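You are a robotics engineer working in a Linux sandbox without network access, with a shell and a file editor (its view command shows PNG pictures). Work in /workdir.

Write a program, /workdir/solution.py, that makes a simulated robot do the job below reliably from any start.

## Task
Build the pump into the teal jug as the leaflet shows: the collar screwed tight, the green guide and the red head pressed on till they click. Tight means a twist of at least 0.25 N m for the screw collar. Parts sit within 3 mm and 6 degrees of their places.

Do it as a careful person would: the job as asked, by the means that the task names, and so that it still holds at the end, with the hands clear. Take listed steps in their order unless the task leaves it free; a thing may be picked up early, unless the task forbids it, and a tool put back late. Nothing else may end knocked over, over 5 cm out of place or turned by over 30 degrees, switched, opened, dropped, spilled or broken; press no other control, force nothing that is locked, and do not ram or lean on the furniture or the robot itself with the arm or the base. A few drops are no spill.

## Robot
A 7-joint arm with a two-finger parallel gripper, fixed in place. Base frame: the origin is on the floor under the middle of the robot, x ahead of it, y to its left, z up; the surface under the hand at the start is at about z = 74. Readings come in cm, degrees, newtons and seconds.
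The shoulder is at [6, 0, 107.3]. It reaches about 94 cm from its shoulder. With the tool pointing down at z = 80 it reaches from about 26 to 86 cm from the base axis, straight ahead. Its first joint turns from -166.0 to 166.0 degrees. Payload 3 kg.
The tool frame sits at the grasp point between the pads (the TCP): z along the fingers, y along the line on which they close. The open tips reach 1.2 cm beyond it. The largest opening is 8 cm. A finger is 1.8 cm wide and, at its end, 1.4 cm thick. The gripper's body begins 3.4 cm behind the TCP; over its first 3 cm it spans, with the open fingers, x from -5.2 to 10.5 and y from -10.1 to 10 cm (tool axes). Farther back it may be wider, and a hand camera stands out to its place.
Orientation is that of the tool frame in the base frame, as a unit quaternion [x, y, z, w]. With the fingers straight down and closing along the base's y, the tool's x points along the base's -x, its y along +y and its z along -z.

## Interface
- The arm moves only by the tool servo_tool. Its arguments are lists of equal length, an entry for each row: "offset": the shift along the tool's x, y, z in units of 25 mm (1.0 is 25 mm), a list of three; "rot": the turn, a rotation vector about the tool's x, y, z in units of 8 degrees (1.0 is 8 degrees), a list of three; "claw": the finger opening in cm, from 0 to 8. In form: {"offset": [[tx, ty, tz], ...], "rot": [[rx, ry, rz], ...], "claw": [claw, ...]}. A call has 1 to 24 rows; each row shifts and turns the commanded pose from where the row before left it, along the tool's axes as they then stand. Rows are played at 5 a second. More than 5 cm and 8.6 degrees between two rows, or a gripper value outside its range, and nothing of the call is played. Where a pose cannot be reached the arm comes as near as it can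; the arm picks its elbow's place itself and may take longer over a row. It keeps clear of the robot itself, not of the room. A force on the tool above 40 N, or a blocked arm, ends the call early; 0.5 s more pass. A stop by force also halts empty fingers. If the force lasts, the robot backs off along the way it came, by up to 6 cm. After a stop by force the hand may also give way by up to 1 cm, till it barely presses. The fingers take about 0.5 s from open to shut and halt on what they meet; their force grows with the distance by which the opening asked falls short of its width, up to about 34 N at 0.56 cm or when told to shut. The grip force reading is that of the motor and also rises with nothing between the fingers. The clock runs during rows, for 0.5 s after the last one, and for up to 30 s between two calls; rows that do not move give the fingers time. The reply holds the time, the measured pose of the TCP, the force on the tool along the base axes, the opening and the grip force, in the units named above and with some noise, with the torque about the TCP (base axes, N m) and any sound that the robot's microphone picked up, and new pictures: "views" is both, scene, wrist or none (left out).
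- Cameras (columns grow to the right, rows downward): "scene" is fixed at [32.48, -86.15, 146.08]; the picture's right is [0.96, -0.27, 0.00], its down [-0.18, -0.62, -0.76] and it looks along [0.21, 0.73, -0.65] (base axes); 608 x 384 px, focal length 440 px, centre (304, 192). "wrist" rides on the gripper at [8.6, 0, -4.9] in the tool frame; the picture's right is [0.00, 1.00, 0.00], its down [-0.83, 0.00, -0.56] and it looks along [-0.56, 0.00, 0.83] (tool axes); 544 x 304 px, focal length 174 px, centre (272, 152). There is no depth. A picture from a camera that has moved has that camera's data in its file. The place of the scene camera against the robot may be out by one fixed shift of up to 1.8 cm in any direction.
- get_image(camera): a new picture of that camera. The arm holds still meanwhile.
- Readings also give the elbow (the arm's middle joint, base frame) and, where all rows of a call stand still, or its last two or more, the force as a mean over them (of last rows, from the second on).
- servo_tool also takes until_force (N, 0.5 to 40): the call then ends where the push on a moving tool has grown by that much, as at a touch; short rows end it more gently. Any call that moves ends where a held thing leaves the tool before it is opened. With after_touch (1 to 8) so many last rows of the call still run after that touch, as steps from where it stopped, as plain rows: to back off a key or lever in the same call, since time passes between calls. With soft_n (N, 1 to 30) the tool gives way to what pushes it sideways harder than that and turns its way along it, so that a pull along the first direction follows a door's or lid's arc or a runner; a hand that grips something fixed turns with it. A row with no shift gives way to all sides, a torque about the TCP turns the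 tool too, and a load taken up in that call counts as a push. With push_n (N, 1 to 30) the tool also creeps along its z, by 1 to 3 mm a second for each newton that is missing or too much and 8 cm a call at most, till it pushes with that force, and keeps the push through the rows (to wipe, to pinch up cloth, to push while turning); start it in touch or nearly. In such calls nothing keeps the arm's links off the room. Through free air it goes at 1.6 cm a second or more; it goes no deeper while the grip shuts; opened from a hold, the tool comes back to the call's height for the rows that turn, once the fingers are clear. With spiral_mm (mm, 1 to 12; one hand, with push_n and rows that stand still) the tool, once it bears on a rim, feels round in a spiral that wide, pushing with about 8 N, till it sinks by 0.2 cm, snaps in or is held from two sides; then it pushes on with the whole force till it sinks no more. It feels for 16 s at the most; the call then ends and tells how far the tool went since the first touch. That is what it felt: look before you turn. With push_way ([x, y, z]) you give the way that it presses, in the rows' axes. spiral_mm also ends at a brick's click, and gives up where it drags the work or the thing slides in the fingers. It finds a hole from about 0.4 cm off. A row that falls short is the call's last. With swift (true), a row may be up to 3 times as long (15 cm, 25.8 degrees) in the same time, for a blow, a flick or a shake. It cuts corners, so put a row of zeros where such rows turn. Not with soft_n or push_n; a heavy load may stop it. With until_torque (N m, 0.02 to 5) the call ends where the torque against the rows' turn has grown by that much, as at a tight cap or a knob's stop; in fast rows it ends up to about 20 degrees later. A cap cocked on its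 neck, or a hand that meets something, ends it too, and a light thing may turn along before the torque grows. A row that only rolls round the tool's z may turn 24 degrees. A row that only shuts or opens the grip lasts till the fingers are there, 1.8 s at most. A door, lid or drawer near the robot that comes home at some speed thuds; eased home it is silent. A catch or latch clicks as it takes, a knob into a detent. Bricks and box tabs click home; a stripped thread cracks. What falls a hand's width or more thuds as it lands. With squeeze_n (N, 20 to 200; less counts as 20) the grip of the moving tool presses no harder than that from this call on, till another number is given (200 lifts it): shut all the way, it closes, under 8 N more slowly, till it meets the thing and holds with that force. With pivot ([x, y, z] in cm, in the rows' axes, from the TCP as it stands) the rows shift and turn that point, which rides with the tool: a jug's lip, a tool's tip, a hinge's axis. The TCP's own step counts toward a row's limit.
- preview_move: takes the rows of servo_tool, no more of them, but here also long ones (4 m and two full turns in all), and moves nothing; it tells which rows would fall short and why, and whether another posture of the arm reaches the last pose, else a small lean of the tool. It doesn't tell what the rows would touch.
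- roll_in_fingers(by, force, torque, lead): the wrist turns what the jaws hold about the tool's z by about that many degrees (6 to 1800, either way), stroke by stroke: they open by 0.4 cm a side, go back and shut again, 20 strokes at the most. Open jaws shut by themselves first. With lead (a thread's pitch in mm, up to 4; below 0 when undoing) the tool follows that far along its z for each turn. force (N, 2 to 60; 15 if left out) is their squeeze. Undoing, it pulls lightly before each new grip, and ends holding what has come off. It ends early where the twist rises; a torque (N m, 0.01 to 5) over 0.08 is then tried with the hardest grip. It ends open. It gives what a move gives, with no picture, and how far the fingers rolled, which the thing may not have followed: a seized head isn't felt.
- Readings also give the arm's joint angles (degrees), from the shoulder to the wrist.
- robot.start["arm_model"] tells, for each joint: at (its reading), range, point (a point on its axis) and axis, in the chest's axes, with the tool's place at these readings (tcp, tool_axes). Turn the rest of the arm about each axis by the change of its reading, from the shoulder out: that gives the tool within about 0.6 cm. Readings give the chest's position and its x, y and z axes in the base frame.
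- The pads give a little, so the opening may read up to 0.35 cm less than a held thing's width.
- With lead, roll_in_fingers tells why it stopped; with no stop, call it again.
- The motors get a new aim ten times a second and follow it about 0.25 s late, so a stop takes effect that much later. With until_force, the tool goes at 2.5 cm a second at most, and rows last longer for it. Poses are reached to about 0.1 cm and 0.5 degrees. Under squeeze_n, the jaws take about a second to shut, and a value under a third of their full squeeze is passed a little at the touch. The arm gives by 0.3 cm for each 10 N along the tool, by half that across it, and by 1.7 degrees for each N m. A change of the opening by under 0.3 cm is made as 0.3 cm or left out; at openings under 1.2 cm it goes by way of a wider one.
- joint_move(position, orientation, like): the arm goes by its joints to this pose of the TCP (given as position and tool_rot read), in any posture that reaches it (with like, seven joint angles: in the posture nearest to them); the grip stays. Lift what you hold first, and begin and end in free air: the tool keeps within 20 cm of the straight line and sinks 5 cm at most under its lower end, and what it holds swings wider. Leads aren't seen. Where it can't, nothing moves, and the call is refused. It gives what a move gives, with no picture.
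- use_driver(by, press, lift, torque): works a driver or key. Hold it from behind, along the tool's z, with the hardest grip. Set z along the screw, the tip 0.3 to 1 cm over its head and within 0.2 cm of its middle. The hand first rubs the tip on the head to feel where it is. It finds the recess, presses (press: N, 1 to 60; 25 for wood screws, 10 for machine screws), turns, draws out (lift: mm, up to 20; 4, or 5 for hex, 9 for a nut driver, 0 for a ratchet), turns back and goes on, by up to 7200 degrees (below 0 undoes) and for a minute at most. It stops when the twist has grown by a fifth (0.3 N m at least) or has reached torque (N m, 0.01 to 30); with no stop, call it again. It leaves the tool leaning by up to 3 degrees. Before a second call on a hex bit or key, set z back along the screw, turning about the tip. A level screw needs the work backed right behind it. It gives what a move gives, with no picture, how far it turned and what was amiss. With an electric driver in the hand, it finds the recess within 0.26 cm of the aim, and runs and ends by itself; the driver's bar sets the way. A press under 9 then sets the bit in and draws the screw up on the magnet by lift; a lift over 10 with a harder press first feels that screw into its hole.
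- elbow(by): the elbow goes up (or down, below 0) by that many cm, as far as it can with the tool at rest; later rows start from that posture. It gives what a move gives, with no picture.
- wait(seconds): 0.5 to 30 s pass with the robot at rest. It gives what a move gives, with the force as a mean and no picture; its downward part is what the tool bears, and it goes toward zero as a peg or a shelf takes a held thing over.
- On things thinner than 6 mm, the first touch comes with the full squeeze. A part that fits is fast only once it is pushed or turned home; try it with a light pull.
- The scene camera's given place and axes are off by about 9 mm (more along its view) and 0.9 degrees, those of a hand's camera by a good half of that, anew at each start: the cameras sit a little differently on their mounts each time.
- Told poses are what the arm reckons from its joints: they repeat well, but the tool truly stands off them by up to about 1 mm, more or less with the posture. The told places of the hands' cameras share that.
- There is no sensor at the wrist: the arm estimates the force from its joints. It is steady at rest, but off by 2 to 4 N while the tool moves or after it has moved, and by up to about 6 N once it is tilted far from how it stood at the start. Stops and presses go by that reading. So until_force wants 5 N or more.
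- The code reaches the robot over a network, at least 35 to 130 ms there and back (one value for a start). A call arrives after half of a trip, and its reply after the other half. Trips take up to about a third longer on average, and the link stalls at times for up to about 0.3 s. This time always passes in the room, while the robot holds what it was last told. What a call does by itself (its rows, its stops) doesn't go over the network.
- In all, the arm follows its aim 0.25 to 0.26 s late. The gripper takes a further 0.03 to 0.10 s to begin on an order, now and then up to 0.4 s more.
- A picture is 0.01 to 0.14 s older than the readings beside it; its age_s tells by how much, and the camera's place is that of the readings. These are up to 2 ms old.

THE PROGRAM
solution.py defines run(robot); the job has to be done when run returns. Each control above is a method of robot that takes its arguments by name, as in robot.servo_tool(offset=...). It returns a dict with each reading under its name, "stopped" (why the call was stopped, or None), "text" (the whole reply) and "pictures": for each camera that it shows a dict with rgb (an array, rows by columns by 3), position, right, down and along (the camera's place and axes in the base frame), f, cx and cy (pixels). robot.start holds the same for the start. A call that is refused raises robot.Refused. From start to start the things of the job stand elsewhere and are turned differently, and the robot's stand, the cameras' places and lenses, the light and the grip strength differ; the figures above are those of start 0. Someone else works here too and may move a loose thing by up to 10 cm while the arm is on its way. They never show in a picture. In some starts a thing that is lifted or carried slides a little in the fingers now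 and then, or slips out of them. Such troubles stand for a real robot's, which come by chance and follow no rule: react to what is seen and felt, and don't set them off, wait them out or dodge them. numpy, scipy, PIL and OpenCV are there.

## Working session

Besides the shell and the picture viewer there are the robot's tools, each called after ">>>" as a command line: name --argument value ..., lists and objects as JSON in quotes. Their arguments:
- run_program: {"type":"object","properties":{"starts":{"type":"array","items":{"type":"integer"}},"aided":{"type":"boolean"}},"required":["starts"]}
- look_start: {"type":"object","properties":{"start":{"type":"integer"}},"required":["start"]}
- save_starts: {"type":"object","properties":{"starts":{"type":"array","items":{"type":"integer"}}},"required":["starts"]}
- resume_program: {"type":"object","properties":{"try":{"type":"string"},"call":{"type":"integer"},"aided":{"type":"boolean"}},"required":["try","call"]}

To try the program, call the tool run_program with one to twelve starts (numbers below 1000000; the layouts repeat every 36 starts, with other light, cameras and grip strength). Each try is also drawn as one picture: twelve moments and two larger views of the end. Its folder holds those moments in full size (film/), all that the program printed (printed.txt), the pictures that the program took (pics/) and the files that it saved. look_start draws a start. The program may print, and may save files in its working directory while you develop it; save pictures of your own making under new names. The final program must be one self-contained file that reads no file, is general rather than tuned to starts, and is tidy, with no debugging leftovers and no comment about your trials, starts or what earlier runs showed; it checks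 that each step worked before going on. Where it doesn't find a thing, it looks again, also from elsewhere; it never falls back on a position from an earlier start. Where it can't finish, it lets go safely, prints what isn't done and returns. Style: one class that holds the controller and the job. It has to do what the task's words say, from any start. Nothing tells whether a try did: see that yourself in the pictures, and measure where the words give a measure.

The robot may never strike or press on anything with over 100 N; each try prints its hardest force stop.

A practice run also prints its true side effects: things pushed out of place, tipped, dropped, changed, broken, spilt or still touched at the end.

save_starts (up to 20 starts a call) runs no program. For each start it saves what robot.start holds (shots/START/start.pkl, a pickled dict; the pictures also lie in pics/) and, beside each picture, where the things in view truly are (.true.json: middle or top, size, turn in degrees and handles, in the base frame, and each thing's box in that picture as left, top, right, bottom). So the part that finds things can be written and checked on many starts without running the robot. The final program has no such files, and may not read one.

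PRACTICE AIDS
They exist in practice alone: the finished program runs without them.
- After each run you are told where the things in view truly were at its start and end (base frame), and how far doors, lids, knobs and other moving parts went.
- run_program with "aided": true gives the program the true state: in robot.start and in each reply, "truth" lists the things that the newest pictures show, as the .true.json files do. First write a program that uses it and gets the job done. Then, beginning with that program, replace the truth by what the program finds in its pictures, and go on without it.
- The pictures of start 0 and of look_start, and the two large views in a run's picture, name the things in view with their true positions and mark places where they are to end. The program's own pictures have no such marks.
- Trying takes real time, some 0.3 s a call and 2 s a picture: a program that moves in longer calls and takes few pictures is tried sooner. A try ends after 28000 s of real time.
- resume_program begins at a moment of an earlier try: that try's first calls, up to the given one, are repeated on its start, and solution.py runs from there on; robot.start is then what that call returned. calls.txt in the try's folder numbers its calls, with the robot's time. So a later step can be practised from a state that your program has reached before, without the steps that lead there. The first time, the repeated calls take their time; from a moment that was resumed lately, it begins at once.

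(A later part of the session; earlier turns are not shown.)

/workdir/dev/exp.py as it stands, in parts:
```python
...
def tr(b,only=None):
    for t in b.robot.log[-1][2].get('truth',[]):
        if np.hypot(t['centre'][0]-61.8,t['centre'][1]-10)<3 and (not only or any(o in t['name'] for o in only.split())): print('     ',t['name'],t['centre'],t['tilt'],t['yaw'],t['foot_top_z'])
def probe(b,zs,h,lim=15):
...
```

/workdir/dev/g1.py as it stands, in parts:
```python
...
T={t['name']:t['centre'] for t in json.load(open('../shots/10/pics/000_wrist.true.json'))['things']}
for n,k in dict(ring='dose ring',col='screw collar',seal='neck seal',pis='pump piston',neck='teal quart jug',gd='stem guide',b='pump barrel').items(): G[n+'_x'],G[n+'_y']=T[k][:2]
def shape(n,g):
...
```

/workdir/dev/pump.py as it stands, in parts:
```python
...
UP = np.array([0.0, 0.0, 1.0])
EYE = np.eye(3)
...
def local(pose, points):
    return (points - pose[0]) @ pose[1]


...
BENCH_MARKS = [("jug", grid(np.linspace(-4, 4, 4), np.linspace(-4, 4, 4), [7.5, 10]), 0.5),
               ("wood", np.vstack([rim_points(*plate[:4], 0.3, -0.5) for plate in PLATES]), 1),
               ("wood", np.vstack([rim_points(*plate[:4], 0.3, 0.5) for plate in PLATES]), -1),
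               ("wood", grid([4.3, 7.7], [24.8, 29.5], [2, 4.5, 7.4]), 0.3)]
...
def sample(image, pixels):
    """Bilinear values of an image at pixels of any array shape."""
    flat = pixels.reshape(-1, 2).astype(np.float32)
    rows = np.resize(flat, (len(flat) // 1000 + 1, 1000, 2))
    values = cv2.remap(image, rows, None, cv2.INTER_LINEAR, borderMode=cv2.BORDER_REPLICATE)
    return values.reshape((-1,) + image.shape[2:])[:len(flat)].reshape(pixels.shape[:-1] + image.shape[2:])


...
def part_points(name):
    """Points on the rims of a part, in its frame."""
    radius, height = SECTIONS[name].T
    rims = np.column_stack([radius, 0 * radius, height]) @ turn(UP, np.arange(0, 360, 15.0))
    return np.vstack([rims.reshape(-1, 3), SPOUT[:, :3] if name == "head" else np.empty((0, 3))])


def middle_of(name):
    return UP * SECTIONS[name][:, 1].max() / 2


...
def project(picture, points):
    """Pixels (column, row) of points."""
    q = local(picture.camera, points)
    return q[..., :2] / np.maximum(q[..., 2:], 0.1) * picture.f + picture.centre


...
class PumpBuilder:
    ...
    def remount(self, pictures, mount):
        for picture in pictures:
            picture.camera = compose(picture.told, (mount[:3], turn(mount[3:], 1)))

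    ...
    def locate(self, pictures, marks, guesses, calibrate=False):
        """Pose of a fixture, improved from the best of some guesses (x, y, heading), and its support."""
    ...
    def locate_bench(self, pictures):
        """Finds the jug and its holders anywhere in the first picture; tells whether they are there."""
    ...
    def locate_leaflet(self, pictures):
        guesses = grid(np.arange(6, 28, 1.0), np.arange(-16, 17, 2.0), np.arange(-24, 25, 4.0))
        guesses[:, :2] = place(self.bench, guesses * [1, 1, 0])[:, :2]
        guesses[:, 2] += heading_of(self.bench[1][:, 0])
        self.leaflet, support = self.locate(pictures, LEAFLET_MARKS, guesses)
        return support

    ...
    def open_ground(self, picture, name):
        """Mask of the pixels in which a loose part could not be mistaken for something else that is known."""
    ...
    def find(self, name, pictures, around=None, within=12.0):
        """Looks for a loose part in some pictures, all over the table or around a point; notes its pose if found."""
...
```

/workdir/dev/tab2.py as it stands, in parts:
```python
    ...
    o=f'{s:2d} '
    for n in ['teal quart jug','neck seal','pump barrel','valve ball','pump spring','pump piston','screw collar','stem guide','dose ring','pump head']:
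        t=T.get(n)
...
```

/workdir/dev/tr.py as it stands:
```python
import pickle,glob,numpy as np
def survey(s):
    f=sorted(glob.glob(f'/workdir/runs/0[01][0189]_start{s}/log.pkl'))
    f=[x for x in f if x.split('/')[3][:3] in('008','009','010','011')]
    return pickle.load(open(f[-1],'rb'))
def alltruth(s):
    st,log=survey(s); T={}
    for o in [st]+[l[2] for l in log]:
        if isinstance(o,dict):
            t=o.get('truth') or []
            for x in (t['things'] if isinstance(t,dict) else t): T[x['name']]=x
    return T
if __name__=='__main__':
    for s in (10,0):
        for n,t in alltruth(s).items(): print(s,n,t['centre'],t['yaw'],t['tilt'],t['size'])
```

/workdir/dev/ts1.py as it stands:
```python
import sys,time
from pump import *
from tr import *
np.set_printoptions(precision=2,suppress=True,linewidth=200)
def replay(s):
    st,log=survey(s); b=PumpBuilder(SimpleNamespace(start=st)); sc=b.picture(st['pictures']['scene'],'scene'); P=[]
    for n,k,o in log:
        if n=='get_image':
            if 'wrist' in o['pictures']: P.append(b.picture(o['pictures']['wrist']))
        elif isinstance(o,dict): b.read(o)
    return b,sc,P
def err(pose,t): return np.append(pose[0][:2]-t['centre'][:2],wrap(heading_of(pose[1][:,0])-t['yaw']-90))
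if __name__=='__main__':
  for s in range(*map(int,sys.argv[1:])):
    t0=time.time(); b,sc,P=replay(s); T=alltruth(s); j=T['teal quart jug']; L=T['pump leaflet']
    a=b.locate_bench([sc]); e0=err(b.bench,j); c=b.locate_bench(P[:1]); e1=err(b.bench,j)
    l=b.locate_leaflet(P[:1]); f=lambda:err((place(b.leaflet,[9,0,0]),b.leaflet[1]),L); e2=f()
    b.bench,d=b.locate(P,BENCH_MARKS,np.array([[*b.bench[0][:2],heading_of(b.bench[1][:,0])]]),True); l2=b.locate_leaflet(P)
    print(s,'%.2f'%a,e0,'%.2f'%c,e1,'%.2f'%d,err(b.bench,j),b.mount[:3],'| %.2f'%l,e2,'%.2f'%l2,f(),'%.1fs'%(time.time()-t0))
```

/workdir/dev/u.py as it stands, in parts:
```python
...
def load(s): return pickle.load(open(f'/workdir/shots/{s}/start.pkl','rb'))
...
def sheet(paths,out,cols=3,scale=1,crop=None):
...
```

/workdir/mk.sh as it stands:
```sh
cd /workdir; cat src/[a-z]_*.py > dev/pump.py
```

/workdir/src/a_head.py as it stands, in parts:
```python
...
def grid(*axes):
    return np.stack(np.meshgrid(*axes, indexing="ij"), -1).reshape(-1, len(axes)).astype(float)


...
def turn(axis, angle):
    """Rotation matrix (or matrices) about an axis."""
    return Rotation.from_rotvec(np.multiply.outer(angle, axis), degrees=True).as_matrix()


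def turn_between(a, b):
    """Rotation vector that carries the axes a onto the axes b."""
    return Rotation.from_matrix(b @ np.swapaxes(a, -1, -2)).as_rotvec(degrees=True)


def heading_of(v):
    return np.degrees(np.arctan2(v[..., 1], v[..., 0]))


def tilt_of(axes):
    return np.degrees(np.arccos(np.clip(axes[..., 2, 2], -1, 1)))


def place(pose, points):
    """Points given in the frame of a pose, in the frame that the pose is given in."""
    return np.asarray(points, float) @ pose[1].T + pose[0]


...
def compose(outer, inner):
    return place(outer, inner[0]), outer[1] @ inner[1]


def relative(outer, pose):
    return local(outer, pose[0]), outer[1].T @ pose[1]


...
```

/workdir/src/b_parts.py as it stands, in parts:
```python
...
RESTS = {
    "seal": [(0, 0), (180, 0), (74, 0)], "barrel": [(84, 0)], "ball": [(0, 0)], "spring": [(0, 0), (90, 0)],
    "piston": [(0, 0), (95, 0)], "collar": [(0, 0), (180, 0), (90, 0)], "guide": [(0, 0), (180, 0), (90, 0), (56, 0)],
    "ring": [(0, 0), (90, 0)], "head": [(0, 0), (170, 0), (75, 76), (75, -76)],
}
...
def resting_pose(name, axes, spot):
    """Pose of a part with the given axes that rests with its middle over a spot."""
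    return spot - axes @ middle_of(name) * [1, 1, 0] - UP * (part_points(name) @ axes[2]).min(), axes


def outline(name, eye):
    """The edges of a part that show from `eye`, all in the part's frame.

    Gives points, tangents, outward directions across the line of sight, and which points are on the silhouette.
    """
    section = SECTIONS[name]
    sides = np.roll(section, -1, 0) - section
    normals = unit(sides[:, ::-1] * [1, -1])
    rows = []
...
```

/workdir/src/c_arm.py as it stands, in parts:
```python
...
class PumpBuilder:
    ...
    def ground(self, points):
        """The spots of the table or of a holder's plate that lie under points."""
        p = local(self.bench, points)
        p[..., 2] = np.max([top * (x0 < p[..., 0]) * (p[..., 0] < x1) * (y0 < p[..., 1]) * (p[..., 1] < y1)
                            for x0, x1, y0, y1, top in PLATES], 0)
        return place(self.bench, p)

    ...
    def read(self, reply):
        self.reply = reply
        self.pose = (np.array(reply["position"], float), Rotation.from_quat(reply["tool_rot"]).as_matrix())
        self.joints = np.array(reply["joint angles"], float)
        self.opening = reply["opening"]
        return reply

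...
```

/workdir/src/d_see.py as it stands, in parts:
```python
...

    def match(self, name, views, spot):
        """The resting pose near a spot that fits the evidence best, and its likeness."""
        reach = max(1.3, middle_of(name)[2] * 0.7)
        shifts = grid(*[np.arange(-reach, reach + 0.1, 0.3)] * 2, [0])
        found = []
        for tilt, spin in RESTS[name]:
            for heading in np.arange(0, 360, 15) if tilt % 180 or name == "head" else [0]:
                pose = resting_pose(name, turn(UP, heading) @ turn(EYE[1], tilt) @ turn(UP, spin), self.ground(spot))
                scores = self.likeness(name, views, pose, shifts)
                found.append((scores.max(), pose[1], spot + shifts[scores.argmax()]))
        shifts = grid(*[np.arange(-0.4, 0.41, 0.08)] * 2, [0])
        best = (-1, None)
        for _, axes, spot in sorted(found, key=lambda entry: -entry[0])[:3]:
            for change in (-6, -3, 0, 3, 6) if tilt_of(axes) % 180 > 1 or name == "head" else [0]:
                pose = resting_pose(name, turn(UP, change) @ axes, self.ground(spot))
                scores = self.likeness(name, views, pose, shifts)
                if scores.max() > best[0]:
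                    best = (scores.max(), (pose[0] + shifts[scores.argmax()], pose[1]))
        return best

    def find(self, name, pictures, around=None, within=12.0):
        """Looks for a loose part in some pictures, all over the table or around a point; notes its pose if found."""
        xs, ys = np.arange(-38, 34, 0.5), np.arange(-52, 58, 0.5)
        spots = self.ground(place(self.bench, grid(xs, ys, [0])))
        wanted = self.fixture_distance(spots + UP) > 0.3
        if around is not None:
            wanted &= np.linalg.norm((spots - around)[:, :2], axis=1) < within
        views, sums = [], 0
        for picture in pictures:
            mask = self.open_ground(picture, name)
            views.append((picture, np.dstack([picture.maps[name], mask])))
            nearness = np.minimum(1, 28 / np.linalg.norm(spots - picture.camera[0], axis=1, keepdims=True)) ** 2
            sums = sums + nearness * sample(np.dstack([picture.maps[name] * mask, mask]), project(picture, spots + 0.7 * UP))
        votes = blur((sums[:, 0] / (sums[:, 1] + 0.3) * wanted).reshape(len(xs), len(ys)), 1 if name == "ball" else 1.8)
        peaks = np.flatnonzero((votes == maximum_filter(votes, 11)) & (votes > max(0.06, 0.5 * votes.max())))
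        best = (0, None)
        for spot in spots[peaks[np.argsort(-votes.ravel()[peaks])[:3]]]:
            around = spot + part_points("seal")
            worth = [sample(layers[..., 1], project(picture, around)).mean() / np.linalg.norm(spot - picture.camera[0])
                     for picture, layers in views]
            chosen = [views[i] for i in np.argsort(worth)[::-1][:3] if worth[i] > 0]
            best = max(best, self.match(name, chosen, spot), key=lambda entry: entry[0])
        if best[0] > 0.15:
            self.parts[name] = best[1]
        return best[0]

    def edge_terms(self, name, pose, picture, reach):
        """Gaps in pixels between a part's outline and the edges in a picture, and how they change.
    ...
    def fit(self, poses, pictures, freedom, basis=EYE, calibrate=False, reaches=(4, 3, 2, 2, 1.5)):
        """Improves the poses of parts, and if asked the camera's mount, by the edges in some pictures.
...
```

```bash
cd /workdir/dev; sed -i 's/MOUNT_SPREAD = .*/MOUNT_SPREAD = [0.4, 0.4, 0.8, 0.4, 0.4, 0.4]/' ../src/a_head.py; sh ../mk.sh; cat > ts2.py <<'E'
from ts1 import *
for s in range(35):
    b,sc,P=replay(s); T=alltruth(s); L=T['pump leaflet']; f=lambda:err((place(b.leaflet,[9,0,0]),b.leaflet[1]),L)
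    b.locate_bench([sc]); seen=b.bench; b.locate_bench(P[:1]); sc.camera=compose(b.bench,relative(seen,sc.camera))
    l=b.locate_leaflet([sc]); e=f(); l2=b.locate_leaflet([sc,P[0]]); e2=f(); l3=b.locate_leaflet([P[5],P[0]])
    print(s,'%.2f'%l,e,'%.2f'%l2,e2,'%.2f'%l3,f())
E
python ts2.py
```

```text
0 0.67 [0.23 1.38 0.09] 0.54 [ 0.4   1.44 -0.01] 0.47 [ 0.27 -1.13  0.31]
1 0.65 [-0.28 -0.39 -1.7 ] 0.63 [-0.22 -0.27 -1.77] 0.52 [-0.16 -0.47  0.  ]
2 0.75 [-0.14 -0.    0.96] 0.58 [ 0.24 -0.06  0.01] 0.54 [ 0.32 -0.45  0.31]
3 0.69 [-0.87 -0.04  0.  ] 0.62 [-0.85 -0.11 -0.13] 0.49 [-0.18 -0.13  0.12]
4 0.70 [ 1.15 -0.9  -0.48] 0.65 [ 0.42 -0.4  -0.33] 0.45 [-0.94 -0.28  0.16]
5 0.47 [0.47 0.64 0.14] 0.62 [0.52 0.68 0.13] 0.52 [0.5  0.7  0.23]
6 0.66 [-0.32 -1.35 -1.38] 0.64 [-0.02 -1.43 -1.61] 0.41 [-0.65 -0.77 -1.29]
7 0.69 [-0.12 -0.3  -0.44] 0.64 [-0.15 -0.35 -0.26] 0.54 [-0.41 -0.58  0.46]
8 0.57 [ 1.72 -0.04 -1.52] 0.53 [-0.03 -0.66 -0.42] 0.60 [-0.14 -0.36 -0.43]
9 0.64 [ 0.23  0.57 -0.38] 0.48 [ 0.05  0.43 -0.06] 0.44 [-0.91 -0.7  -0.06]
10 0.40 [0.96 0.65 3.51] 0.52 [0.2  0.48 0.24] 0.48 [-0.14 -0.66  0.3 ]
11 0.55 [ 0.52  0.56 -0.89] 0.57 [ 0.77  0.65 -1.4 ] 0.40 [-0.13  0.86  0.19]
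12 0.74 [ 0.48 -0.63  0.13] 0.70 [ 0.69 -0.66 -0.32] 0.54 [ 0.51 -0.94 -0.11]
13 0.67 [-0.51  1.27 -0.08] 0.68 [ 0.35 -0.21 -0.28] 0.65 [ 0.01 -0.39 -0.27]
14 0.64 [ 0.29 -0.17 -0.27] 0.53 [ 0.25 -0.35 -0.46] 0.55 [-0.08 -0.33  0.22]
15 0.59 [-0.44  0.03  1.11] 0.62 [-0.2  -0.14 -0.2 ] 0.53 [-0.66 -0.79 -0.11]
16 0.66 [-0.79 -0.41  0.78] 0.49 [-0.76 -0.47  0.16] 0.41 [ 4.91 -5.06 -0.1 ]
17 0.67 [-0.51  0.82  0.66] 0.49 [-0.81  0.54  0.32] 0.43 [-0.7  -0.61  0.04]
18 0.66 [-0.51  0.74  0.45] 0.72 [-0.38  0.46  0.46] 0.67 [-0.12  0.31  0.94]
19 0.56 [ 0.57 -0.2  -0.07] 0.61 [ 0.49 -0.24 -0.12] 0.42 [-0.82 -0.38 -0.29]
20 0.61 [-0.23  0.47  1.9 ] 0.60 [-0.03 -0.07  0.96] 0.58 [-0.22 -0.11  0.67]
21 0.66 [ 0.76 -0.06  0.54] 0.51 [ 0.75 -0.08  0.19] 0.33 [-1.24 -0.17  0.06]
22 0.48 [0.85 0.51 0.73] 0.57 [0.96 0.51 0.42] 0.39 [-0.48 -0.52  1.03]
23 0.50 [-0.59  0.54 -0.88] 0.62 [-0.66  0.41 -1.43] 0.59 [-0.42  0.08 -1.54]
24 0.75 [-0.19 -0.87 -0.12] 0.71 [-0.18 -0.97 -0.35] 0.53 [ 0.05 -0.72 -0.51]
25 0.54 [ 0.55 -0.52 -0.62] 0.52 [ 0.52 -0.67 -1.26] 0.45 [ 0.01 -0.79 -0.86]
26 0.78 [-0.88 -0.95 -1.31] 0.71 [-1.18 -0.95 -0.63] 0.37 [-0.72 -0.71 -4.11]
27 0.55 [-0.2  -0.62 -1.5 ] 0.58 [-0.33 -0.77 -0.72] 0.51 [-0.36 -0.39 -1.36]
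28 0.39 [-0.19  1.15 -1.69] 0.59 [-0.22  0.84 -1.01] 0.66 [-0.16  0.56  1.07]
29 0.63 [0.15 0.14 0.41] 0.67 [-0.14 -0.2   0.13] 0.69 [-0.18 -0.14 -0.29]
30 0.73 [-0.28 -0.1   0.81] 0.61 [-0.08 -0.09  0.18] 0.51 [-0.05 -0.12  0.17]
31 0.49 [ 0.38 -0.38 -2.34] 0.46 [ 0.39 -1.   -2.25] 0.44 [ 1.13 -1.5  -0.44]
32 0.70 [ 0.37 -0.57 -0.22] 0.53 [ 0.25 -0.64 -0.53] 0.32 [-0.93  0.03 -1.16]
33 0.58 [-0.01  0.06  1.14] 0.67 [ 0.21 -0.4   0.01] 0.61 [-0.32 -0.26 -0.  ]
34 0.50 [ 0.89  0.22 -0.87] 0.54 [ 0.42 -0.13 -1.  ] 0.47 [-0.64 -0.17 -0.18]
```

```bash
cd /workdir/dev; cat > ts3.py <<'E'
from ts1 import *
import pickle
NAMES=dict(seal='neck seal',piston='pump piston',guide='stem guide',ring='dose ring',head='pump head',collar='screw collar',barrel='pump barrel',spring='pump spring',ball='valve ball')
def tpose(n,t):
    if n=='barrel': R=turn(UP,t['yaw']-90)@turn(EYE[1],t['tilt']); return np.array(t['centre'])-6.6*R[:,2],R
    R=turn(UP,t['yaw']); p=np.array([*t['centre'][:2],t['foot_top_z'][0] if 'foot_top_z' in t else 74])
    return (p-2.05*R[:,0] if n=='head' else p),R
def perr(n,p,t):
    q=tpose(n,t); e=place(p,middle_of(n))-place(q,middle_of(n)); a=np.degrees(np.arccos(np.clip(p[1][:,2]@q[1][:,2],-1,1)))
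    if n=='head': a=np.linalg.norm(turn_between(p[1],q[1]))
    return e,a
def prep(s):
    b,sc,P=replay(s)
    b.locate_bench([sc]); seen=b.bench; b.locate_bench(P[:1]); sc.camera=compose(b.bench,relative(seen,sc.camera)); b.locate_leaflet([sc,P[0]])
    b.bench,d=b.locate(P,BENCH_MARKS,np.array([[*b.bench[0][:2],heading_of(b.bench[1][:,0])]]),True); b.locate_leaflet(P); b.parts['neck']=b.bench
    return b,P
if __name__=='__main__':
  for s in range(*map(int,sys.argv[1:])):
    b,P=prep(s); T=alltruth(s); t0=time.time(); out=[]
    for n in NAMES:
        q=b.find(n,P)
        if n in b.parts and NAMES[n] in T: e,a=perr(n,b.parts[n],T[NAMES[n]]); out.append('%s %.2f %.1f/%.0f%s'%(n[:3],q,np.linalg.norm(e),a,'!!' if np.linalg.norm(e)>.6 or a>8 else ''))
        else: out.append('%s %.2f MISS'%(n[:3],q))
    print(s,' | '.join(out),'%.0fs'%(time.time()-t0),flush=True)
E
export OMP_NUM_THREADS=1 OPENBLAS_NUM_THREADS=1; (python ts3.py 0 18 > a.txt 2>&1 &  python ts3.py 18 35 > b.txt 2>&1; wait); cat a.txt b.txt
```

```text
0 sea 0.87 0.2/0 | pis 0.79 0.1/0 | gui 0.86 0.2/0 | rin 0.69 0.5/90!! | hea 0.91 0.1/2 | col 0.47 0.3/0 | bar 0.72 0.2/3 | spr 0.61 0.2/0 | bal 0.75 0.1/0 6s
1 sea 0.73 0.2/0 | pis 0.79 0.3/0 | gui 0.75 0.6/56!! | rin 0.64 0.5/90!! | hea 0.89 0.1/0 | col 0.43 0.3/0 | bar 0.65 0.2/2 | spr 0.58 0.3/0 | bal 0.65 0.2/0 6s
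2 sea 0.89 0.2/0 | pis 0.90 0.2/0 | gui 0.77 0.6/56!! | rin 0.66 0.5/90!! | hea 0.91 0.2/0 | col 0.46 0.2/0 | bar 0.61 0.1/7 | spr 0.66 0.1/0 | bal 0.63 0.4/0 5s
3 sea 0.84 0.1/0 | pis 0.89 0.1/0 | gui 0.90 0.1/0 | rin 0.60 0.1/0 | hea 0.89 0.3/2 | col 0.51 0.0/0 | bar 0.65 0.1/3 | spr 0.57 0.2/0 | bal 0.45 31.9/0!! 7s
4 sea 0.72 0.2/0 | pis 0.71 0.1/0 | gui 0.76 0.1/0 | rin 0.58 0.5/90!! | hea 0.88 0.1/1 | col 0.47 0.1/0 | bar 0.61 0.2/1 | spr 0.47 0.1/0 | bal 0.62 0.2/0 6s
5 sea 0.64 0.3/0 | pis 0.79 0.2/0 | gui 0.78 0.0/0 | rin 0.54 0.5/90!! | hea 0.79 0.3/3 | col 0.37 0.2/0 | bar 0.73 0.5/168!! | spr 0.46 61.4/90!! | bal 0.70 0.3/0 6s
6 sea 0.88 0.1/0 | pis 0.78 0.1/0 | gui 0.82 0.1/0 | rin 0.65 0.5/90!! | hea 0.90 0.1/1 | col 0.42 0.1/0 | bar 0.58 0.2/10!! | spr 0.57 0.4/0 | bal 0.74 0.1/0 6s
7 sea 0.85 0.1/0 | pis 0.79 0.2/0 | gui 0.88 0.5/56!! | rin 0.70 0.1/0 | hea 0.90 0.1/1 | col 0.47 0.1/0 | bar 0.75 0.4/4 | spr 0.57 0.2/0 | bal 0.80 0.3/0 6s
8 sea 0.81 0.1/0 | pis 0.78 0.3/0 | gui 0.78 0.4/0 | rin 0.71 0.5/90!! | hea 0.90 0.2/1 | col 0.51 0.2/0 | bar 0.54 0.2/1 | spr 0.63 0.3/0 | bal 0.68 0.2/0 6s
9 sea 0.84 0.2/0 | pis 0.85 0.1/0 | gui 0.77 0.6/56!! | rin 0.64 0.5/90!! | hea 0.89 0.1/1 | col 0.45 0.2/0 | bar 0.61 0.3/2 | spr 0.67 0.2/0 | bal 0.68 0.2/0 6s
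10 sea 0.81 0.2/0 | pis 0.89 0.4/0 | gui 0.84 0.2/0 | rin 0.58 0.6/90!! | hea 0.89 0.3/1 | col 0.47 0.2/0 | bar 0.74 0.4/3 | spr 0.50 0.2/0 | bal 0.65 0.2/0 6s
11 sea 0.82 0.1/0 | pis 0.85 0.3/0 | gui 0.77 0.6/56!! | rin 0.62 0.2/0 | hea 0.88 0.2/0 | col 0.46 0.2/0 | bar 0.73 0.2/1 | spr 0.57 54.8/90!! | bal 0.68 0.3/0 6s
12 sea 0.78 0.2/0 | pis 0.68 0.2/0 | gui 0.83 0.1/0 | rin 0.65 0.3/0 | hea 0.90 0.0/0 | col 0.39 49.0/90!! | bar 0.64 0.1/5 | spr 0.58 0.3/0 | bal 0.58 0.5/0 6s
13 sea 0.81 0.2/0 | pis 0.81 0.1/0 | gui 0.81 0.1/0 | rin 0.65 0.5/90!! | hea 0.90 0.1/1 | col 0.46 0.1/0 | bar 0.67 0.2/1 | spr 0.68 0.2/0 | bal 0.75 0.0/0 6s
14 sea 0.79 0.3/0 | pis 0.76 0.2/0 | gui 0.78 0.7/56!! | rin 0.65 0.5/90!! | hea 0.90 0.2/1 | col 0.46 0.2/0 | bar 0.63 0.1/167!! | spr 0.64 0.1/0 | bal 0.42 41.6/0!! 5s
15 sea 0.79 0.2/0 | pis 0.76 0.2/0 | gui 0.84 0.3/0 | rin 0.57 0.6/90!! | hea 0.88 0.2/1 | col 0.43 0.4/0 | bar 0.65 0.1/2 | spr 0.57 0.1/0 | bal 0.69 0.3/0 5s
16 sea 0.75 0.2/0 | pis 0.84 0.1/0 | gui 0.87 0.6/56!! | rin 0.65 0.5/90!! | hea 0.88 0.2/1 | col 0.48 0.3/180!! | bar 0.60 0.2/2 | spr 0.66 0.2/0 | bal 0.71 0.3/0 5s
17 sea 0.78 0.5/0 | pis 0.82 0.0/0 | gui 0.72 0.6/56!! | rin 0.54 0.5/90!! | hea 0.87 0.1/0 | col 0.45 0.2/0 | bar 0.41 0.7/11!! | spr 0.57 0.3/0 | bal 0.70 0.1/0 6s
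18 sea 0.67 0.1/0 | pis 0.67 0.0/0 | gui 0.69 0.4/0 | rin 0.56 0.5/90!! | hea 0.80 0.6/2!! | col 0.41 0.4/0 | bar 0.42 0.6/170!! | spr 0.49 63.8/90!! | bal 0.55 0.3/0 6s
19 sea 0.88 0.4/0 | pis 0.78 0.2/0 | gui 0.82 0.3/0 | rin 0.65 0.5/90!! | hea 0.89 0.3/0 | col 0.44 0.3/0 | bar 0.70 0.4/5 | spr 0.74 0.3/0 | bal 0.59 0.1/0 6s
20 sea 0.80 0.2/0 | pis 0.64 0.1/0 | gui 0.78 0.2/0 | rin 0.65 0.2/0 | hea 0.85 0.2/1 | col 0.46 0.5/0 | bar 0.57 0.1/2 | spr 0.62 0.2/0 | bal 0.55 0.4/0 6s
21 sea 0.81 0.0/0 | pis 0.82 0.1/0 | gui 0.75 0.5/56!! | rin 0.66 0.5/90!! | hea 0.91 0.2/0 | col 0.48 0.1/0 | bar 0.67 0.1/3 | spr 0.59 0.2/0 | bal 0.60 0.2/0 6s
22 sea 0.88 0.4/0 | pis 0.89 0.3/0 | gui 0.82 0.1/0 | rin 0.74 0.2/0 | hea 0.89 0.2/1 | col 0.44 0.4/0 | bar 0.77 0.4/12!! | spr 0.57 0.3/0 | bal 0.74 0.5/0 6s
23 sea 0.87 0.1/0 | pis 0.88 0.2/0 | gui 0.87 0.3/0 | rin 0.71 0.2/0 | hea 0.89 0.2/1 | col 0.49 0.2/0 | bar 0.73 0.2/12!! | spr 0.57 0.3/0 | bal 0.78 0.1/0 6s
24 sea 0.88 0.2/0 | pis 0.74 0.1/0 | gui 0.72 0.2/0 | rin 0.59 0.5/90!! | hea 0.87 0.3/1 | col 0.39 0.4/0 | bar 0.64 0.2/1 | spr 0.57 0.1/0 | bal 0.51 31.6/0!! 7s
25 sea 0.89 0.2/0 | pis 0.83 0.2/0 | gui 0.77 0.8/90!! | rin 0.74 0.5/90!! | hea 0.83 0.1/0 | col 0.48 0.2/0 | bar 0.56 0.2/4 | spr 0.62 0.1/0 | bal 0.52 60.0/0!! 6s
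26 sea 0.81 0.1/0 | pis 0.80 0.1/0 | gui 0.76 0.6/56!! | rin 0.63 0.1/0 | hea 0.90 0.2/1 | col 0.46 0.2/0 | bar 0.60 0.2/2 | spr 0.62 0.1/0 | bal 0.56 0.1/0 7s
27 sea 0.88 0.2/0 | pis 0.69 0.1/0 | gui 0.76 0.5/56!! | rin 0.60 0.5/90!! | hea 0.73 0.1/109!! | col 0.53 0.2/0 | bar 0.66 0.2/168!! | spr 0.61 0.2/0 | bal 0.69 0.0/0 6s
28 sea 0.78 0.1/0 | pis 0.75 0.2/0 | gui 0.76 0.2/0 | rin 0.65 0.4/0 | hea 0.77 0.2/0 | col 0.48 33.2/90!! | bar 0.54 0.1/2 | spr 0.56 0.0/0 | bal 0.57 0.3/0 6s
29 sea 0.67 0.2/0 | pis 0.85 0.3/0 | gui 0.75 0.3/0 | rin 0.55 0.5/90!! | hea 0.87 0.2/1 | col 0.37 0.4/0 | bar 0.65 0.2/9!! | spr 0.55 0.4/0 | bal 0.66 0.3/0 7s
30 sea 0.83 0.1/0 | pis 0.86 0.2/0 | gui 0.83 0.1/0 | rin 0.67 0.1/0 | hea 0.89 0.1/0 | col 0.46 0.1/0 | bar 0.74 0.2/2 | spr 0.69 0.1/0 | bal 0.75 0.3/0 6s
31 sea 0.89 0.1/0 | pis 0.85 0.2/0 | gui 0.74 0.5/56!! | rin 0.55 0.5/90!! | hea 0.88 0.1/0 | col 0.47 0.4/0 | bar 0.60 0.1/9!! | spr 0.56 0.1/0 | bal 0.70 0.1/0 6s
32 sea 0.69 0.1/0 | pis 0.82 0.2/0 | gui 0.79 0.5/56!! | rin 0.60 0.5/90!! | hea 0.89 0.2/3 | col 0.48 0.1/0 | bar 0.62 0.2/10!! | spr 0.66 0.0/0 | bal 0.71 0.0/0 6s
33 sea 0.60 0.1/0 | pis 0.81 0.3/0 | gui 0.87 0.5/56!! | rin 0.61 0.5/90!! | hea 0.91 0.3/1 | col 0.47 0.2/0 | bar 0.72 0.2/13!! | spr 0.66 0.2/0 | bal 0.68 0.1/0 6s
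34 sea 0.76 0.2/0 | pis 0.78 0.2/0 | gui 0.84 0.1/0 | rin 0.72 0.1/0 | hea 0.90 0.1/3 | col 0.58 0.2/0 | bar 0.67 0.2/4 | spr 0.63 0.2/0 | bal 0.73 0.4/0 6s
```

```bash
cd /workdir/dev; python - <<'E'
p='../src/d_see.py'; s=open(p).read()
a=s.index('    def match(self'); b=s.index('    def find(self')
s=s[:a]+'''    def match(self, name, views, spot):
        """The resting pose near a spot that fits colours and edges best, and a mark for it."""
        def shifted(axes, spot, reach, step):
            pose = resting_pose(name, axes, self.ground(spot))
            shifts = grid(*[np.arange(-reach, reach + step / 2, step)] * 2, [0])
            scores = self.likeness(name, views, pose, shifts)
            return scores.max(), axes, spot + shifts[scores.argmax()]

        def score(entry):
            return entry[0]

        found, reach = [], max(1.3, middle_of(name)[2] * 0.7)
        for rank, (tilt, spin) in enumerate(RESTS[name]):
            turnable = tilt % 180 > 0 or name == "head"
            tries = [shifted(turn(UP, heading) @ turn(EYE[1], tilt) @ turn(UP, spin), spot, reach, 0.3)
                     for heading in (np.arange(0, 360, 15) if turnable else [0])]
            best = int(np.argmax([entry[0] for entry in tries]))
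            for _, axes, near in [tries[best], tries[best - 12]] if turnable else tries:
                likeness, axes, near = max((shifted(turn(UP, change) @ axes, near, 0.4, 0.1)
                                            for change in ((-8, -4, 0, 4, 8) if turnable else [0])), key=score)
                if likeness > max(0.12, 0.7 * max(map(score, found), default=0) - 0.4):
                    pose, share = self.refine(name, resting_pose(name, axes, self.ground(near)), [p for p, _ in views])
                    found.append((0.5 * likeness + share + 0.08 * (rank == 0), pose, likeness, share))
        return max(found, key=score, default=(0, None, 0, 0))

    def refine(self, name, pose, pictures):
        """Pose of a resting part by the edges in some pictures, and the share of its outline that lies on edges."""
        poses, shares = self.fit({name: pose}, pictures, {name: resting_freedom(pose)})
        return poses[name], shares[name]

'''+s[b:]
s=s.replace('''        best = (0, None)
''','''        best = (0, None, 0, 0)
''').replace('''        return best[0]

    def edge_terms''','''        return best

    def edge_terms''')
open(p,'w').write(s)
p='../src/b_parts.py'; s=open(p).read()
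s=s.replace('''def outline(name''','''def resting_freedom(pose):
    """The shifts and turns by which a resting part may differ from the pose that is supposed."""
    return [0.3, 0.3, 0.01, 0.05, 0.05, 3] if tilt_of(pose[1]) < 1 else [0.3, 0.3, 0.05, 1.5, 1.5, 3]


def outline(name''')
open(p,'w').write(s)
p='ts3.py'; s=open(p).read()
s=s.replace("    return b,P\n","""    ps,sh=b.fit({'neck':b.bench},P,{'neck':[.2,.2,.03,.001,.001,.001]},calibrate=True,reaches=(4,3,3,2,2,1.5)); b.bench=b.parts['neck']=ps['neck']; b.nsh=sh['neck']
    return b,P
""")
s=s.replace("q=b.find(n,P)","q=b.find(n,P); q='%.2f+%.2f'%q[2:]").replace("%s %.2f %.1f","%s %s %.1f").replace("%s %.2f MISS","%s %s MISS")
s=s.replace("    print(s,","""    m0=b.mount.copy(); use={n:p for n,p in b.parts.items() if n not in('spring','ball')}
    ps,sh=b.fit(use,P,{n:resting_freedom(p) for n,p in use.items()},calibrate=True); b.parts.update(ps)
    pickle.dump((b.bench,b.leaflet,b.mount,b.parts),open('st/%d.pkl'%s,'wb'))
    print(s,'%.2f'%b.nsh,b.mount-m0,""")
open(p,'w').write(s)
E
mkdir -p st; sh ../mk.sh; export OMP_NUM_THREADS=1 OPENBLAS_NUM_THREADS=1; (python ts3.py 0 18 > a.txt 2>&1 &  python ts3.py 18 35 > b.txt 2>&1; wait); cat a.txt b.txt
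```

```text
0 0.83 [ 0.04 -0.    0.   -0.01 -0.13  0.05] sea 0.88+0.88 0.1/0 | pis 0.87+0.87 0.1/0 | gui 0.85+0.92 0.2/0 | rin 0.76+0.91 0.1/0 | hea 0.91+0.82 0.2/1 | col 0.48+0.85 0.1/0 | bar 0.75+0.87 0.2/2 | spr 0.63+0.67 0.1/0 | bal 0.47+0.75 52.2/0!! 10s
1 0.64 [ 0.02  0.05 -0.05  0.24  0.01  0.11] sea 0.79+0.81 0.2/0 | pis 0.79+0.81 0.1/0 | gui 0.77+0.80 0.1/0 | rin 0.54+0.67 0.1/0 | hea 0.88+0.87 0.1/1 | col 0.43+0.66 0.1/0 | bar 0.71+0.85 0.1/4 | spr 0.60+0.55 0.1/0 | bal 0.66+0.57 0.4/0 12s
2 0.70 [-0.04 -0.01  0.01 -0.05  0.08 -0.07] sea 0.88+0.93 0.2/0 | pis 0.88+0.78 0.1/0 | gui 0.77+0.82 0.1/0 | rin 0.67+0.77 0.2/0 | hea 0.67+0.58 0.2/156!! | col 0.47+0.79 0.1/0 | bar 0.59+0.78 0.2/0 | spr 0.68+0.64 0.0/0 | bal 0.64+0.49 0.1/0 12s
3 0.86 [ 0.   -0.06 -0.01 -0.13 -0.03  0.02] sea 0.83+0.93 0.1/0 | pis 0.90+0.94 0.0/0 | gui 0.91+0.93 0.1/0 | rin 0.60+0.93 0.1/0 | hea 0.89+0.83 0.2/2 | col 0.51+0.90 0.1/0 | bar 0.66+0.93 0.1/4 | spr 0.58+0.80 0.1/0 | bal 0.43+0.32 32.3/0!! 12s
4 0.63 [ 0.01  0.09 -0.06  0.28 -0.01  0.  ] sea 0.80+0.75 0.1/0 | pis 0.85+0.85 0.1/0 | gui 0.79+0.88 0.1/0 | rin 0.56+0.78 0.0/0 | hea 0.89+0.93 0.1/0 | col 0.49+0.73 0.1/0 | bar 0.72+0.78 0.1/1 | spr 0.52+0.78 65.3/90!! | bal 0.60+0.56 0.2/0 11s
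5 0.77 [-0.02  0.08 -0.09  0.38  0.11  0.05] sea 0.70+0.71 0.2/0 | pis 0.79+0.72 0.2/0 | gui 0.77+0.75 0.1/0 | rin 0.59+0.85 0.0/0 | hea 0.87+0.78 0.2/0 | col 0.39+0.61 0.1/0 | bar 0.82+0.80 0.4/168!! | spr 0.56+0.60 0.3/0 | bal 0.75+0.63 0.3/0 12s
6 0.87 [-0.03  0.03  0.01  0.06  0.07 -0.08] sea 0.89+0.91 0.1/0 | pis 0.84+0.89 0.1/0 | gui 0.82+0.97 0.2/0 | rin 0.67+0.90 0.1/0 | hea 0.91+0.84 0.1/0 | col 0.42+0.88 0.1/0 | bar 0.60+0.94 0.1/11!! | spr 0.55+0.73 0.2/0 | bal 0.75+0.75 0.1/0 10s
7 0.81 [ 0.01  0.03 -0.01  0.07 -0.01  0.01] sea 0.82+0.84 0.2/0 | pis 0.85+0.91 0.2/0 | gui 0.83+0.95 0.2/0 | rin 0.71+0.91 0.1/0 | hea 0.90+0.88 0.2/1 | col 0.47+0.87 0.1/0 | bar 0.69+0.90 0.3/4 | spr 0.60+0.63 0.2/0 | bal 0.81+0.75 0.2/0 11s
8 0.79 [ 0.09 -0.11  0.06 -0.31 -0.31 -0.  ] sea 0.84+0.89 0.1/0 | pis 0.80+0.82 0.1/0 | gui 0.80+0.64 0.1/0 | rin 0.72+0.93 0.3/0 | hea 0.90+0.83 0.3/1 | col 0.49+0.89 0.2/0 | bar 0.60+0.94 0.2/0 | spr 0.63+0.76 0.2/0 | bal 0.69+0.62 0.2/0 11s
9 0.85 [-0.01  0.09 -0.06  0.34  0.03 -0.  ] sea 0.86+0.88 0.3/0 | pis 0.89+0.80 0.1/0 | gui 0.84+0.91 0.2/0 | rin 0.64+0.87 0.2/0 | hea 0.89+0.87 0.1/0 | col 0.45+0.82 0.3/0 | bar 0.57+0.88 0.2/1 | spr 0.66+0.69 0.2/0 | bal 0.70+0.71 0.1/0 11s
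10 0.88 [ 0.01  0.02 -0.01  0.05 -0.02 -0.  ] sea 0.83+0.95 0.2/0 | pis 0.88+0.78 0.3/0 | gui 0.85+0.95 0.3/0 | rin 0.54+0.95 0.2/0 | hea 0.89+0.95 0.3/1 | col 0.47+0.90 0.2/0 | bar 0.74+0.89 0.3/3 | spr 0.49+0.74 0.2/0 | bal 0.67+0.79 0.2/0 11s
11 0.82 [ 0.07  0.06 -0.03  0.2  -0.15  0.1 ] sea 0.83+0.89 0.1/0 | pis 0.90+0.83 0.2/0 | gui 0.85+0.91 0.2/0 | rin 0.72+0.93 0.1/0 | hea 0.90+0.85 0.0/1 | col 0.49+0.81 0.1/0 | bar 0.74+0.91 0.2/0 | spr 0.57+0.80 55.4/89!! | bal 0.78+0.64 0.1/0 10s
12 0.82 [-0.02 -0.02  0.01 -0.07  0.09  0.02] sea 0.82+0.87 0.2/0 | pis 0.70+0.83 0.2/0 | gui 0.86+0.87 0.1/0 | rin 0.69+0.79 0.2/0 | hea 0.90+0.87 0.2/0 | col 0.40+0.84 0.2/0 | bar 0.64+0.86 0.2/4 | spr 0.58+0.69 0.2/0 | bal 0.58+0.54 0.3/0 10s
13 0.74 [ 0.   -0.02 -0.02  0.01  0.03  0.04] sea 0.79+0.82 0.1/0 | pis 0.83+0.85 0.1/0 | gui 0.82+0.91 0.1/0 | rin 0.67+0.84 0.1/0 | hea 0.90+0.89 0.1/0 | col 0.47+0.83 0.1/0 | bar 0.63+0.91 0.1/0 | spr 0.69+0.62 0.1/0 | bal 0.77+0.52 0.1/0 10s
14 0.87 [ 0.03 -0.11  0.   -0.35 -0.1   0.02] sea 0.77+0.80 0.1/0 | pis 0.80+0.87 0.2/0 | gui 0.78+0.90 0.2/0 | rin 0.64+0.94 0.2/0 | hea 0.91+0.76 0.1/0 | col 0.46+0.88 0.1/0 | bar 0.68+0.90 0.2/167!! | spr 0.62+0.76 0.2/0 | bal 0.46+0.44 41.7/0!! 9s
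15 0.82 [ 0.02  0.03 -0.03  0.14 -0.09 -0.04] sea 0.84+0.92 0.2/0 | pis 0.81+0.89 0.2/0 | gui 0.86+0.95 0.3/0 | rin 0.51+0.80 0.2/0 | hea 0.89+0.90 0.3/0 | col 0.43+0.86 0.3/0 | bar 0.54+0.90 0.2/4 | spr 0.68+0.68 0.2/0 | bal 0.69+0.69 0.2/0 10s
16 0.80 [ 0.01 -0.04  0.01 -0.07  0.02  0.03] sea 0.79+0.93 0.1/0 | pis 0.85+0.88 0.1/0 | gui 0.81+0.93 0.2/0 | rin 0.52+0.89 0.1/0 | hea 0.90+0.86 0.1/0 | col 0.45+0.79 0.1/0 | bar 0.65+0.90 0.2/0 | spr 0.69+0.66 0.2/0 | bal 0.68+0.75 0.2/0 9s
17 0.74 [ 0.02  0.04 -0.03  0.14 -0.05  0.01] sea 0.85+0.92 0.2/0 | pis 0.87+0.92 0.2/0 | gui 0.81+0.94 0.1/0 | rin 0.60+0.82 0.1/0 | hea 0.90+0.88 0.2/0 | col 0.47+0.89 0.1/0 | bar 0.53+0.91 0.1/10!! | spr 0.56+0.54 0.2/0 | bal 0.78+0.65 0.2/0 12s
18 0.79 [ 0.    0.02 -0.04  0.1   0.02  0.04] sea 0.88+0.88 0.2/0 | pis 0.84+0.77 0.2/0 | gui 0.85+0.89 0.2/0 | rin 0.68+0.85 0.1/0 | hea 0.89+0.82 0.2/1 | col 0.41+0.84 0.2/0 | bar 0.72+0.87 0.3/171!! | spr 0.57+0.65 0.1/0 | bal 0.68+0.66 0.1/0 12s
19 0.87 [ 0.05  0.04 -0.05  0.14 -0.07  0.07] sea 0.89+0.90 0.3/0 | pis 0.78+0.87 0.2/0 | gui 0.84+0.94 0.2/0 | rin 0.61+0.89 0.2/0 | hea 0.89+0.89 0.2/0 | col 0.46+0.86 0.2/0 | bar 0.67+0.93 0.3/4 | spr 0.75+0.68 0.3/0 | bal 0.59+0.42 0.2/0 12s
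20 0.72 [ 0.04  0.1  -0.07  0.35 -0.09  0.05] sea 0.84+0.84 0.0/0 | pis 0.67+0.80 0.1/0 | gui 0.82+0.86 0.1/0 | rin 0.72+0.74 0.1/0 | hea 0.88+0.79 0.1/0 | col 0.47+0.69 0.3/0 | bar 0.56+0.80 0.1/1 | spr 0.48+0.74 55.3/90!! | bal 0.62+0.57 0.2/0 12s
21 0.82 [ 0.03  0.01 -0.06  0.1  -0.08  0.04] sea 0.84+0.91 0.1/0 | pis 0.86+0.88 0.2/0 | gui 0.78+0.96 0.1/0 | rin 0.63+0.92 0.2/0 | hea 0.90+0.83 0.1/0 | col 0.48+0.86 0.1/0 | bar 0.68+0.91 0.1/4 | spr 0.58+0.74 0.2/0 | bal 0.58+0.65 0.1/0 11s
22 0.88 [ 0.    0.04 -0.03  0.16  0.02  0.04] sea 0.89+0.92 0.2/0 | pis 0.91+0.89 0.2/0 | gui 0.83+0.97 0.2/0 | rin 0.78+0.94 0.3/0 | hea 0.91+0.85 0.2/1 | col 0.45+0.91 0.2/0 | bar 0.75+0.92 0.3/11!! | spr 0.59+0.69 0.2/0 | bal 0.77+0.63 0.4/0 11s
23 0.84 [ 0.03 -0.   -0.01  0.01 -0.1   0.02] sea 0.89+0.92 0.2/0 | pis 0.90+0.95 0.2/0 | gui 0.92+0.93 0.2/0 | rin 0.72+0.93 0.2/0 | hea 0.91+0.87 0.2/1 | col 0.48+0.86 0.2/0 | bar 0.74+0.93 0.2/12!! | spr 0.58+0.75 0.2/0 | bal 0.82+0.67 0.1/0 10s
24 0.88 [-0.04 -0.01  0.03 -0.08  0.09 -0.06] sea 0.90+0.91 0.2/0 | pis 0.91+0.87 0.1/0 | gui 0.78+0.92 0.2/0 | rin 0.70+0.89 0.2/0 | hea 0.90+0.84 0.2/0 | col 0.39+0.89 0.2/0 | bar 0.67+0.91 0.2/2 | spr 0.67+0.70 0.1/0 | bal 0.35+0.52 15.3/0!! 10s
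25 0.86 [-0.01  0.01  0.03 -0.04  0.03 -0.05] sea 0.90+0.92 0.1/0 | pis 0.87+0.84 0.2/0 | gui 0.82+0.90 0.1/0 | rin 0.63+0.89 0.1/0 | hea 0.90+0.76 0.1/0 | col 0.49+0.89 0.1/0 | bar 0.54+0.90 0.1/3 | spr 0.62+0.80 0.1/0 | bal 0.50+0.31 41.4/0!! 10s
26 0.74 [ 0.    0.1  -0.04  0.29  0.03  0.03] sea 0.80+0.82 0.1/0 | pis 0.82+0.83 0.0/0 | gui 0.80+0.85 0.0/0 | rin 0.63+0.83 0.1/0 | hea 0.89+0.93 0.1/0 | col 0.47+0.81 0.1/0 | bar 0.64+0.73 0.2/1 | spr 0.65+0.57 0.2/0 | bal 0.59+0.60 0.2/0 12s
27 0.80 [ 0.02 -0.02  0.01 -0.07  0.04  0.12] sea 0.88+0.90 0.1/0 | pis 0.69+0.78 0.1/0 | gui 0.78+0.90 0.0/0 | rin 0.49+0.84 0.1/0 | hea 0.73+0.69 0.1/119!! | col 0.53+0.87 0.1/0 | bar 0.64+0.82 0.1/168!! | spr 0.58+0.66 0.1/0 | bal 0.68+0.57 0.0/0 12s
28 0.75 [ 0.08 -0.   -0.   -0.01 -0.24  0.1 ] sea 0.88+0.90 0.1/0 | pis 0.76+0.87 0.1/0 | gui 0.84+0.93 0.2/0 | rin 0.69+0.72 0.2/0 | hea 0.91+0.79 0.1/0 | col 0.48+0.78 0.2/0 | bar 0.73+0.88 0.2/0 | spr 0.74+0.66 0.1/0 | bal 0.73+0.61 0.2/0 11s
29 0.78 [ 0.04 -0.03  0.01 -0.13 -0.1   0.07] sea 0.65+0.75 0.2/0 | pis 0.82+0.75 0.2/0 | gui 0.76+0.83 0.2/0 | rin 0.52+0.77 0.2/0 | hea 0.87+0.86 0.2/1 | col 0.39+0.72 0.3/0 | bar 0.65+0.84 0.2/9!! | spr 0.47+0.77 48.3/90!! | bal 0.70+0.80 0.1/0 12s
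30 0.83 [ 0.03  0.06 -0.05  0.23 -0.07  0.02] sea 0.88+0.86 0.2/0 | pis 0.87+0.79 0.1/0 | gui 0.88+0.92 0.1/0 | rin 0.64+0.90 0.1/0 | hea 0.87+0.86 0.1/0 | col 0.47+0.83 0.1/0 | bar 0.73+0.93 0.0/4 | spr 0.71+0.73 0.0/0 | bal 0.77+0.69 0.2/0 10s
31 0.87 [-0.03  0.01  0.01  0.01  0.09 -0.03] sea 0.89+0.93 0.1/0 | pis 0.83+0.90 0.1/0 | gui 0.81+0.93 0.1/0 | rin 0.58+0.91 0.2/0 | hea 0.90+0.89 0.1/1 | col 0.49+0.90 0.1/0 | bar 0.58+0.92 0.2/10!! | spr 0.56+0.70 0.2/0 | bal 0.71+0.50 0.2/0 11s
32 0.87 [ 0.03 -0.05  0.02 -0.1  -0.04  0.1 ] sea 0.80+0.90 0.1/0 | pis 0.90+0.92 0.2/0 | gui 0.84+0.95 0.1/0 | rin 0.62+0.95 0.1/0 | hea 0.91+0.83 0.3/1 | col 0.49+0.88 0.1/0 | bar 0.70+0.87 0.1/10!! | spr 0.72+0.73 0.2/0 | bal 0.76+0.78 0.1/0 11s
33 0.84 [ 0.02  0.03 -0.04  0.13 -0.03  0.04] sea 0.82+0.92 0.2/0 | pis 0.86+0.88 0.2/0 | gui 0.86+0.97 0.2/0 | rin 0.38+0.81 0.1/0 | hea 0.90+0.90 0.2/1 | col 0.47+0.87 0.2/0 | bar 0.66+0.91 0.2/13!! | spr 0.57+0.89 30.7/90!! | bal 0.67+0.46 0.2/0 10s
34 0.84 [ 0.03 -0.03 -0.   -0.05 -0.03  0.09] sea 0.80+0.83 0.2/0 | pis 0.77+0.85 0.2/0 | gui 0.87+0.92 0.2/0 | rin 0.75+0.92 0.2/0 | hea 0.90+0.86 0.1/1 | col 0.57+0.89 0.1/0 | bar 0.66+0.92 0.2/3 | spr 0.64+0.72 0.2/0 | bal 0.53+0.64 60.0/0!! 11s
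```

```bash
cd /workdir/dev; cat > vis.py <<'E'
from pump import *
from u import sheet
def overlay(p,things,at,size=60,out=300,gamma=.75):
    c=project(p,at); x0,y0=(c-size/2).round().astype(int); k=out/size
    im=cv2.warpAffine((255*(p.rgb/255)**gamma).astype('uint8'),np.array([[k,0,-x0*k],[0,k,-y0*k]]),(out,out),flags=cv2.INTER_CUBIC)
    for n,pose in things:
        for u,v in (project(p,place(pose,outline(n,local(pose,p.camera[0]))[0]))-[x0,y0])*k: cv2.circle(im,(int(round(u)),int(round(v))),1,(255,0,255),-1)
    return im
def bestview(b,P,at,n='seal',k=0):
    w=[sample(b.open_ground(p,'seal'),project(p,at+part_points('seal'))).mean()/np.linalg.norm(at-p.camera[0]) for p in P]
    return P[np.argsort(w)[::-1][k]]
def label(im,t): cv2.putText(im,t,(3,14),0,.5,(0,255,0),1); return im
E
cat > tv.py <<'E'
from ts3 import *
from vis import *
def restore(s):
    b,sc,P=replay(s); b.bench,b.leaflet,b.mount,b.parts=pickle.load(open('st/%d.pkl'%s,'rb')); b.remount(P,b.mount); return b,P
if __name__=='__main__':
  ims=[]
  for a in sys.argv[1:]:
    s,n=a.split(':'); b,P=restore(int(s)); tr=n.endswith('T'); n=n.rstrip('T')
    pose=tpose(n,alltruth(int(s))[NAMES[n]]) if tr else b.parts[n]; at=place(pose,middle_of(n))
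    ims.append(label(overlay(bestview(b,P,at),[] if tr else [(n,pose)],at,dict(barrel=120,head=100).get(n,50),260),a+str(local(b.bench,at).round()[:2])))
  sheet(ims,'m.png',cols=6)
E
python tv.py 5:barrel 27:barrel 33:barrel 2:head 27:head 10:head 4:spring 11:spring 29:spring 33:spring 0:ball 3:ball 14:ball 24:ball 25:ball 34:ball 3:ballT 14:ballT 24:ballT 25:ballT 34:ballT 0:ballT 19:ballT 33:ballT
```

```text
(no output)
```

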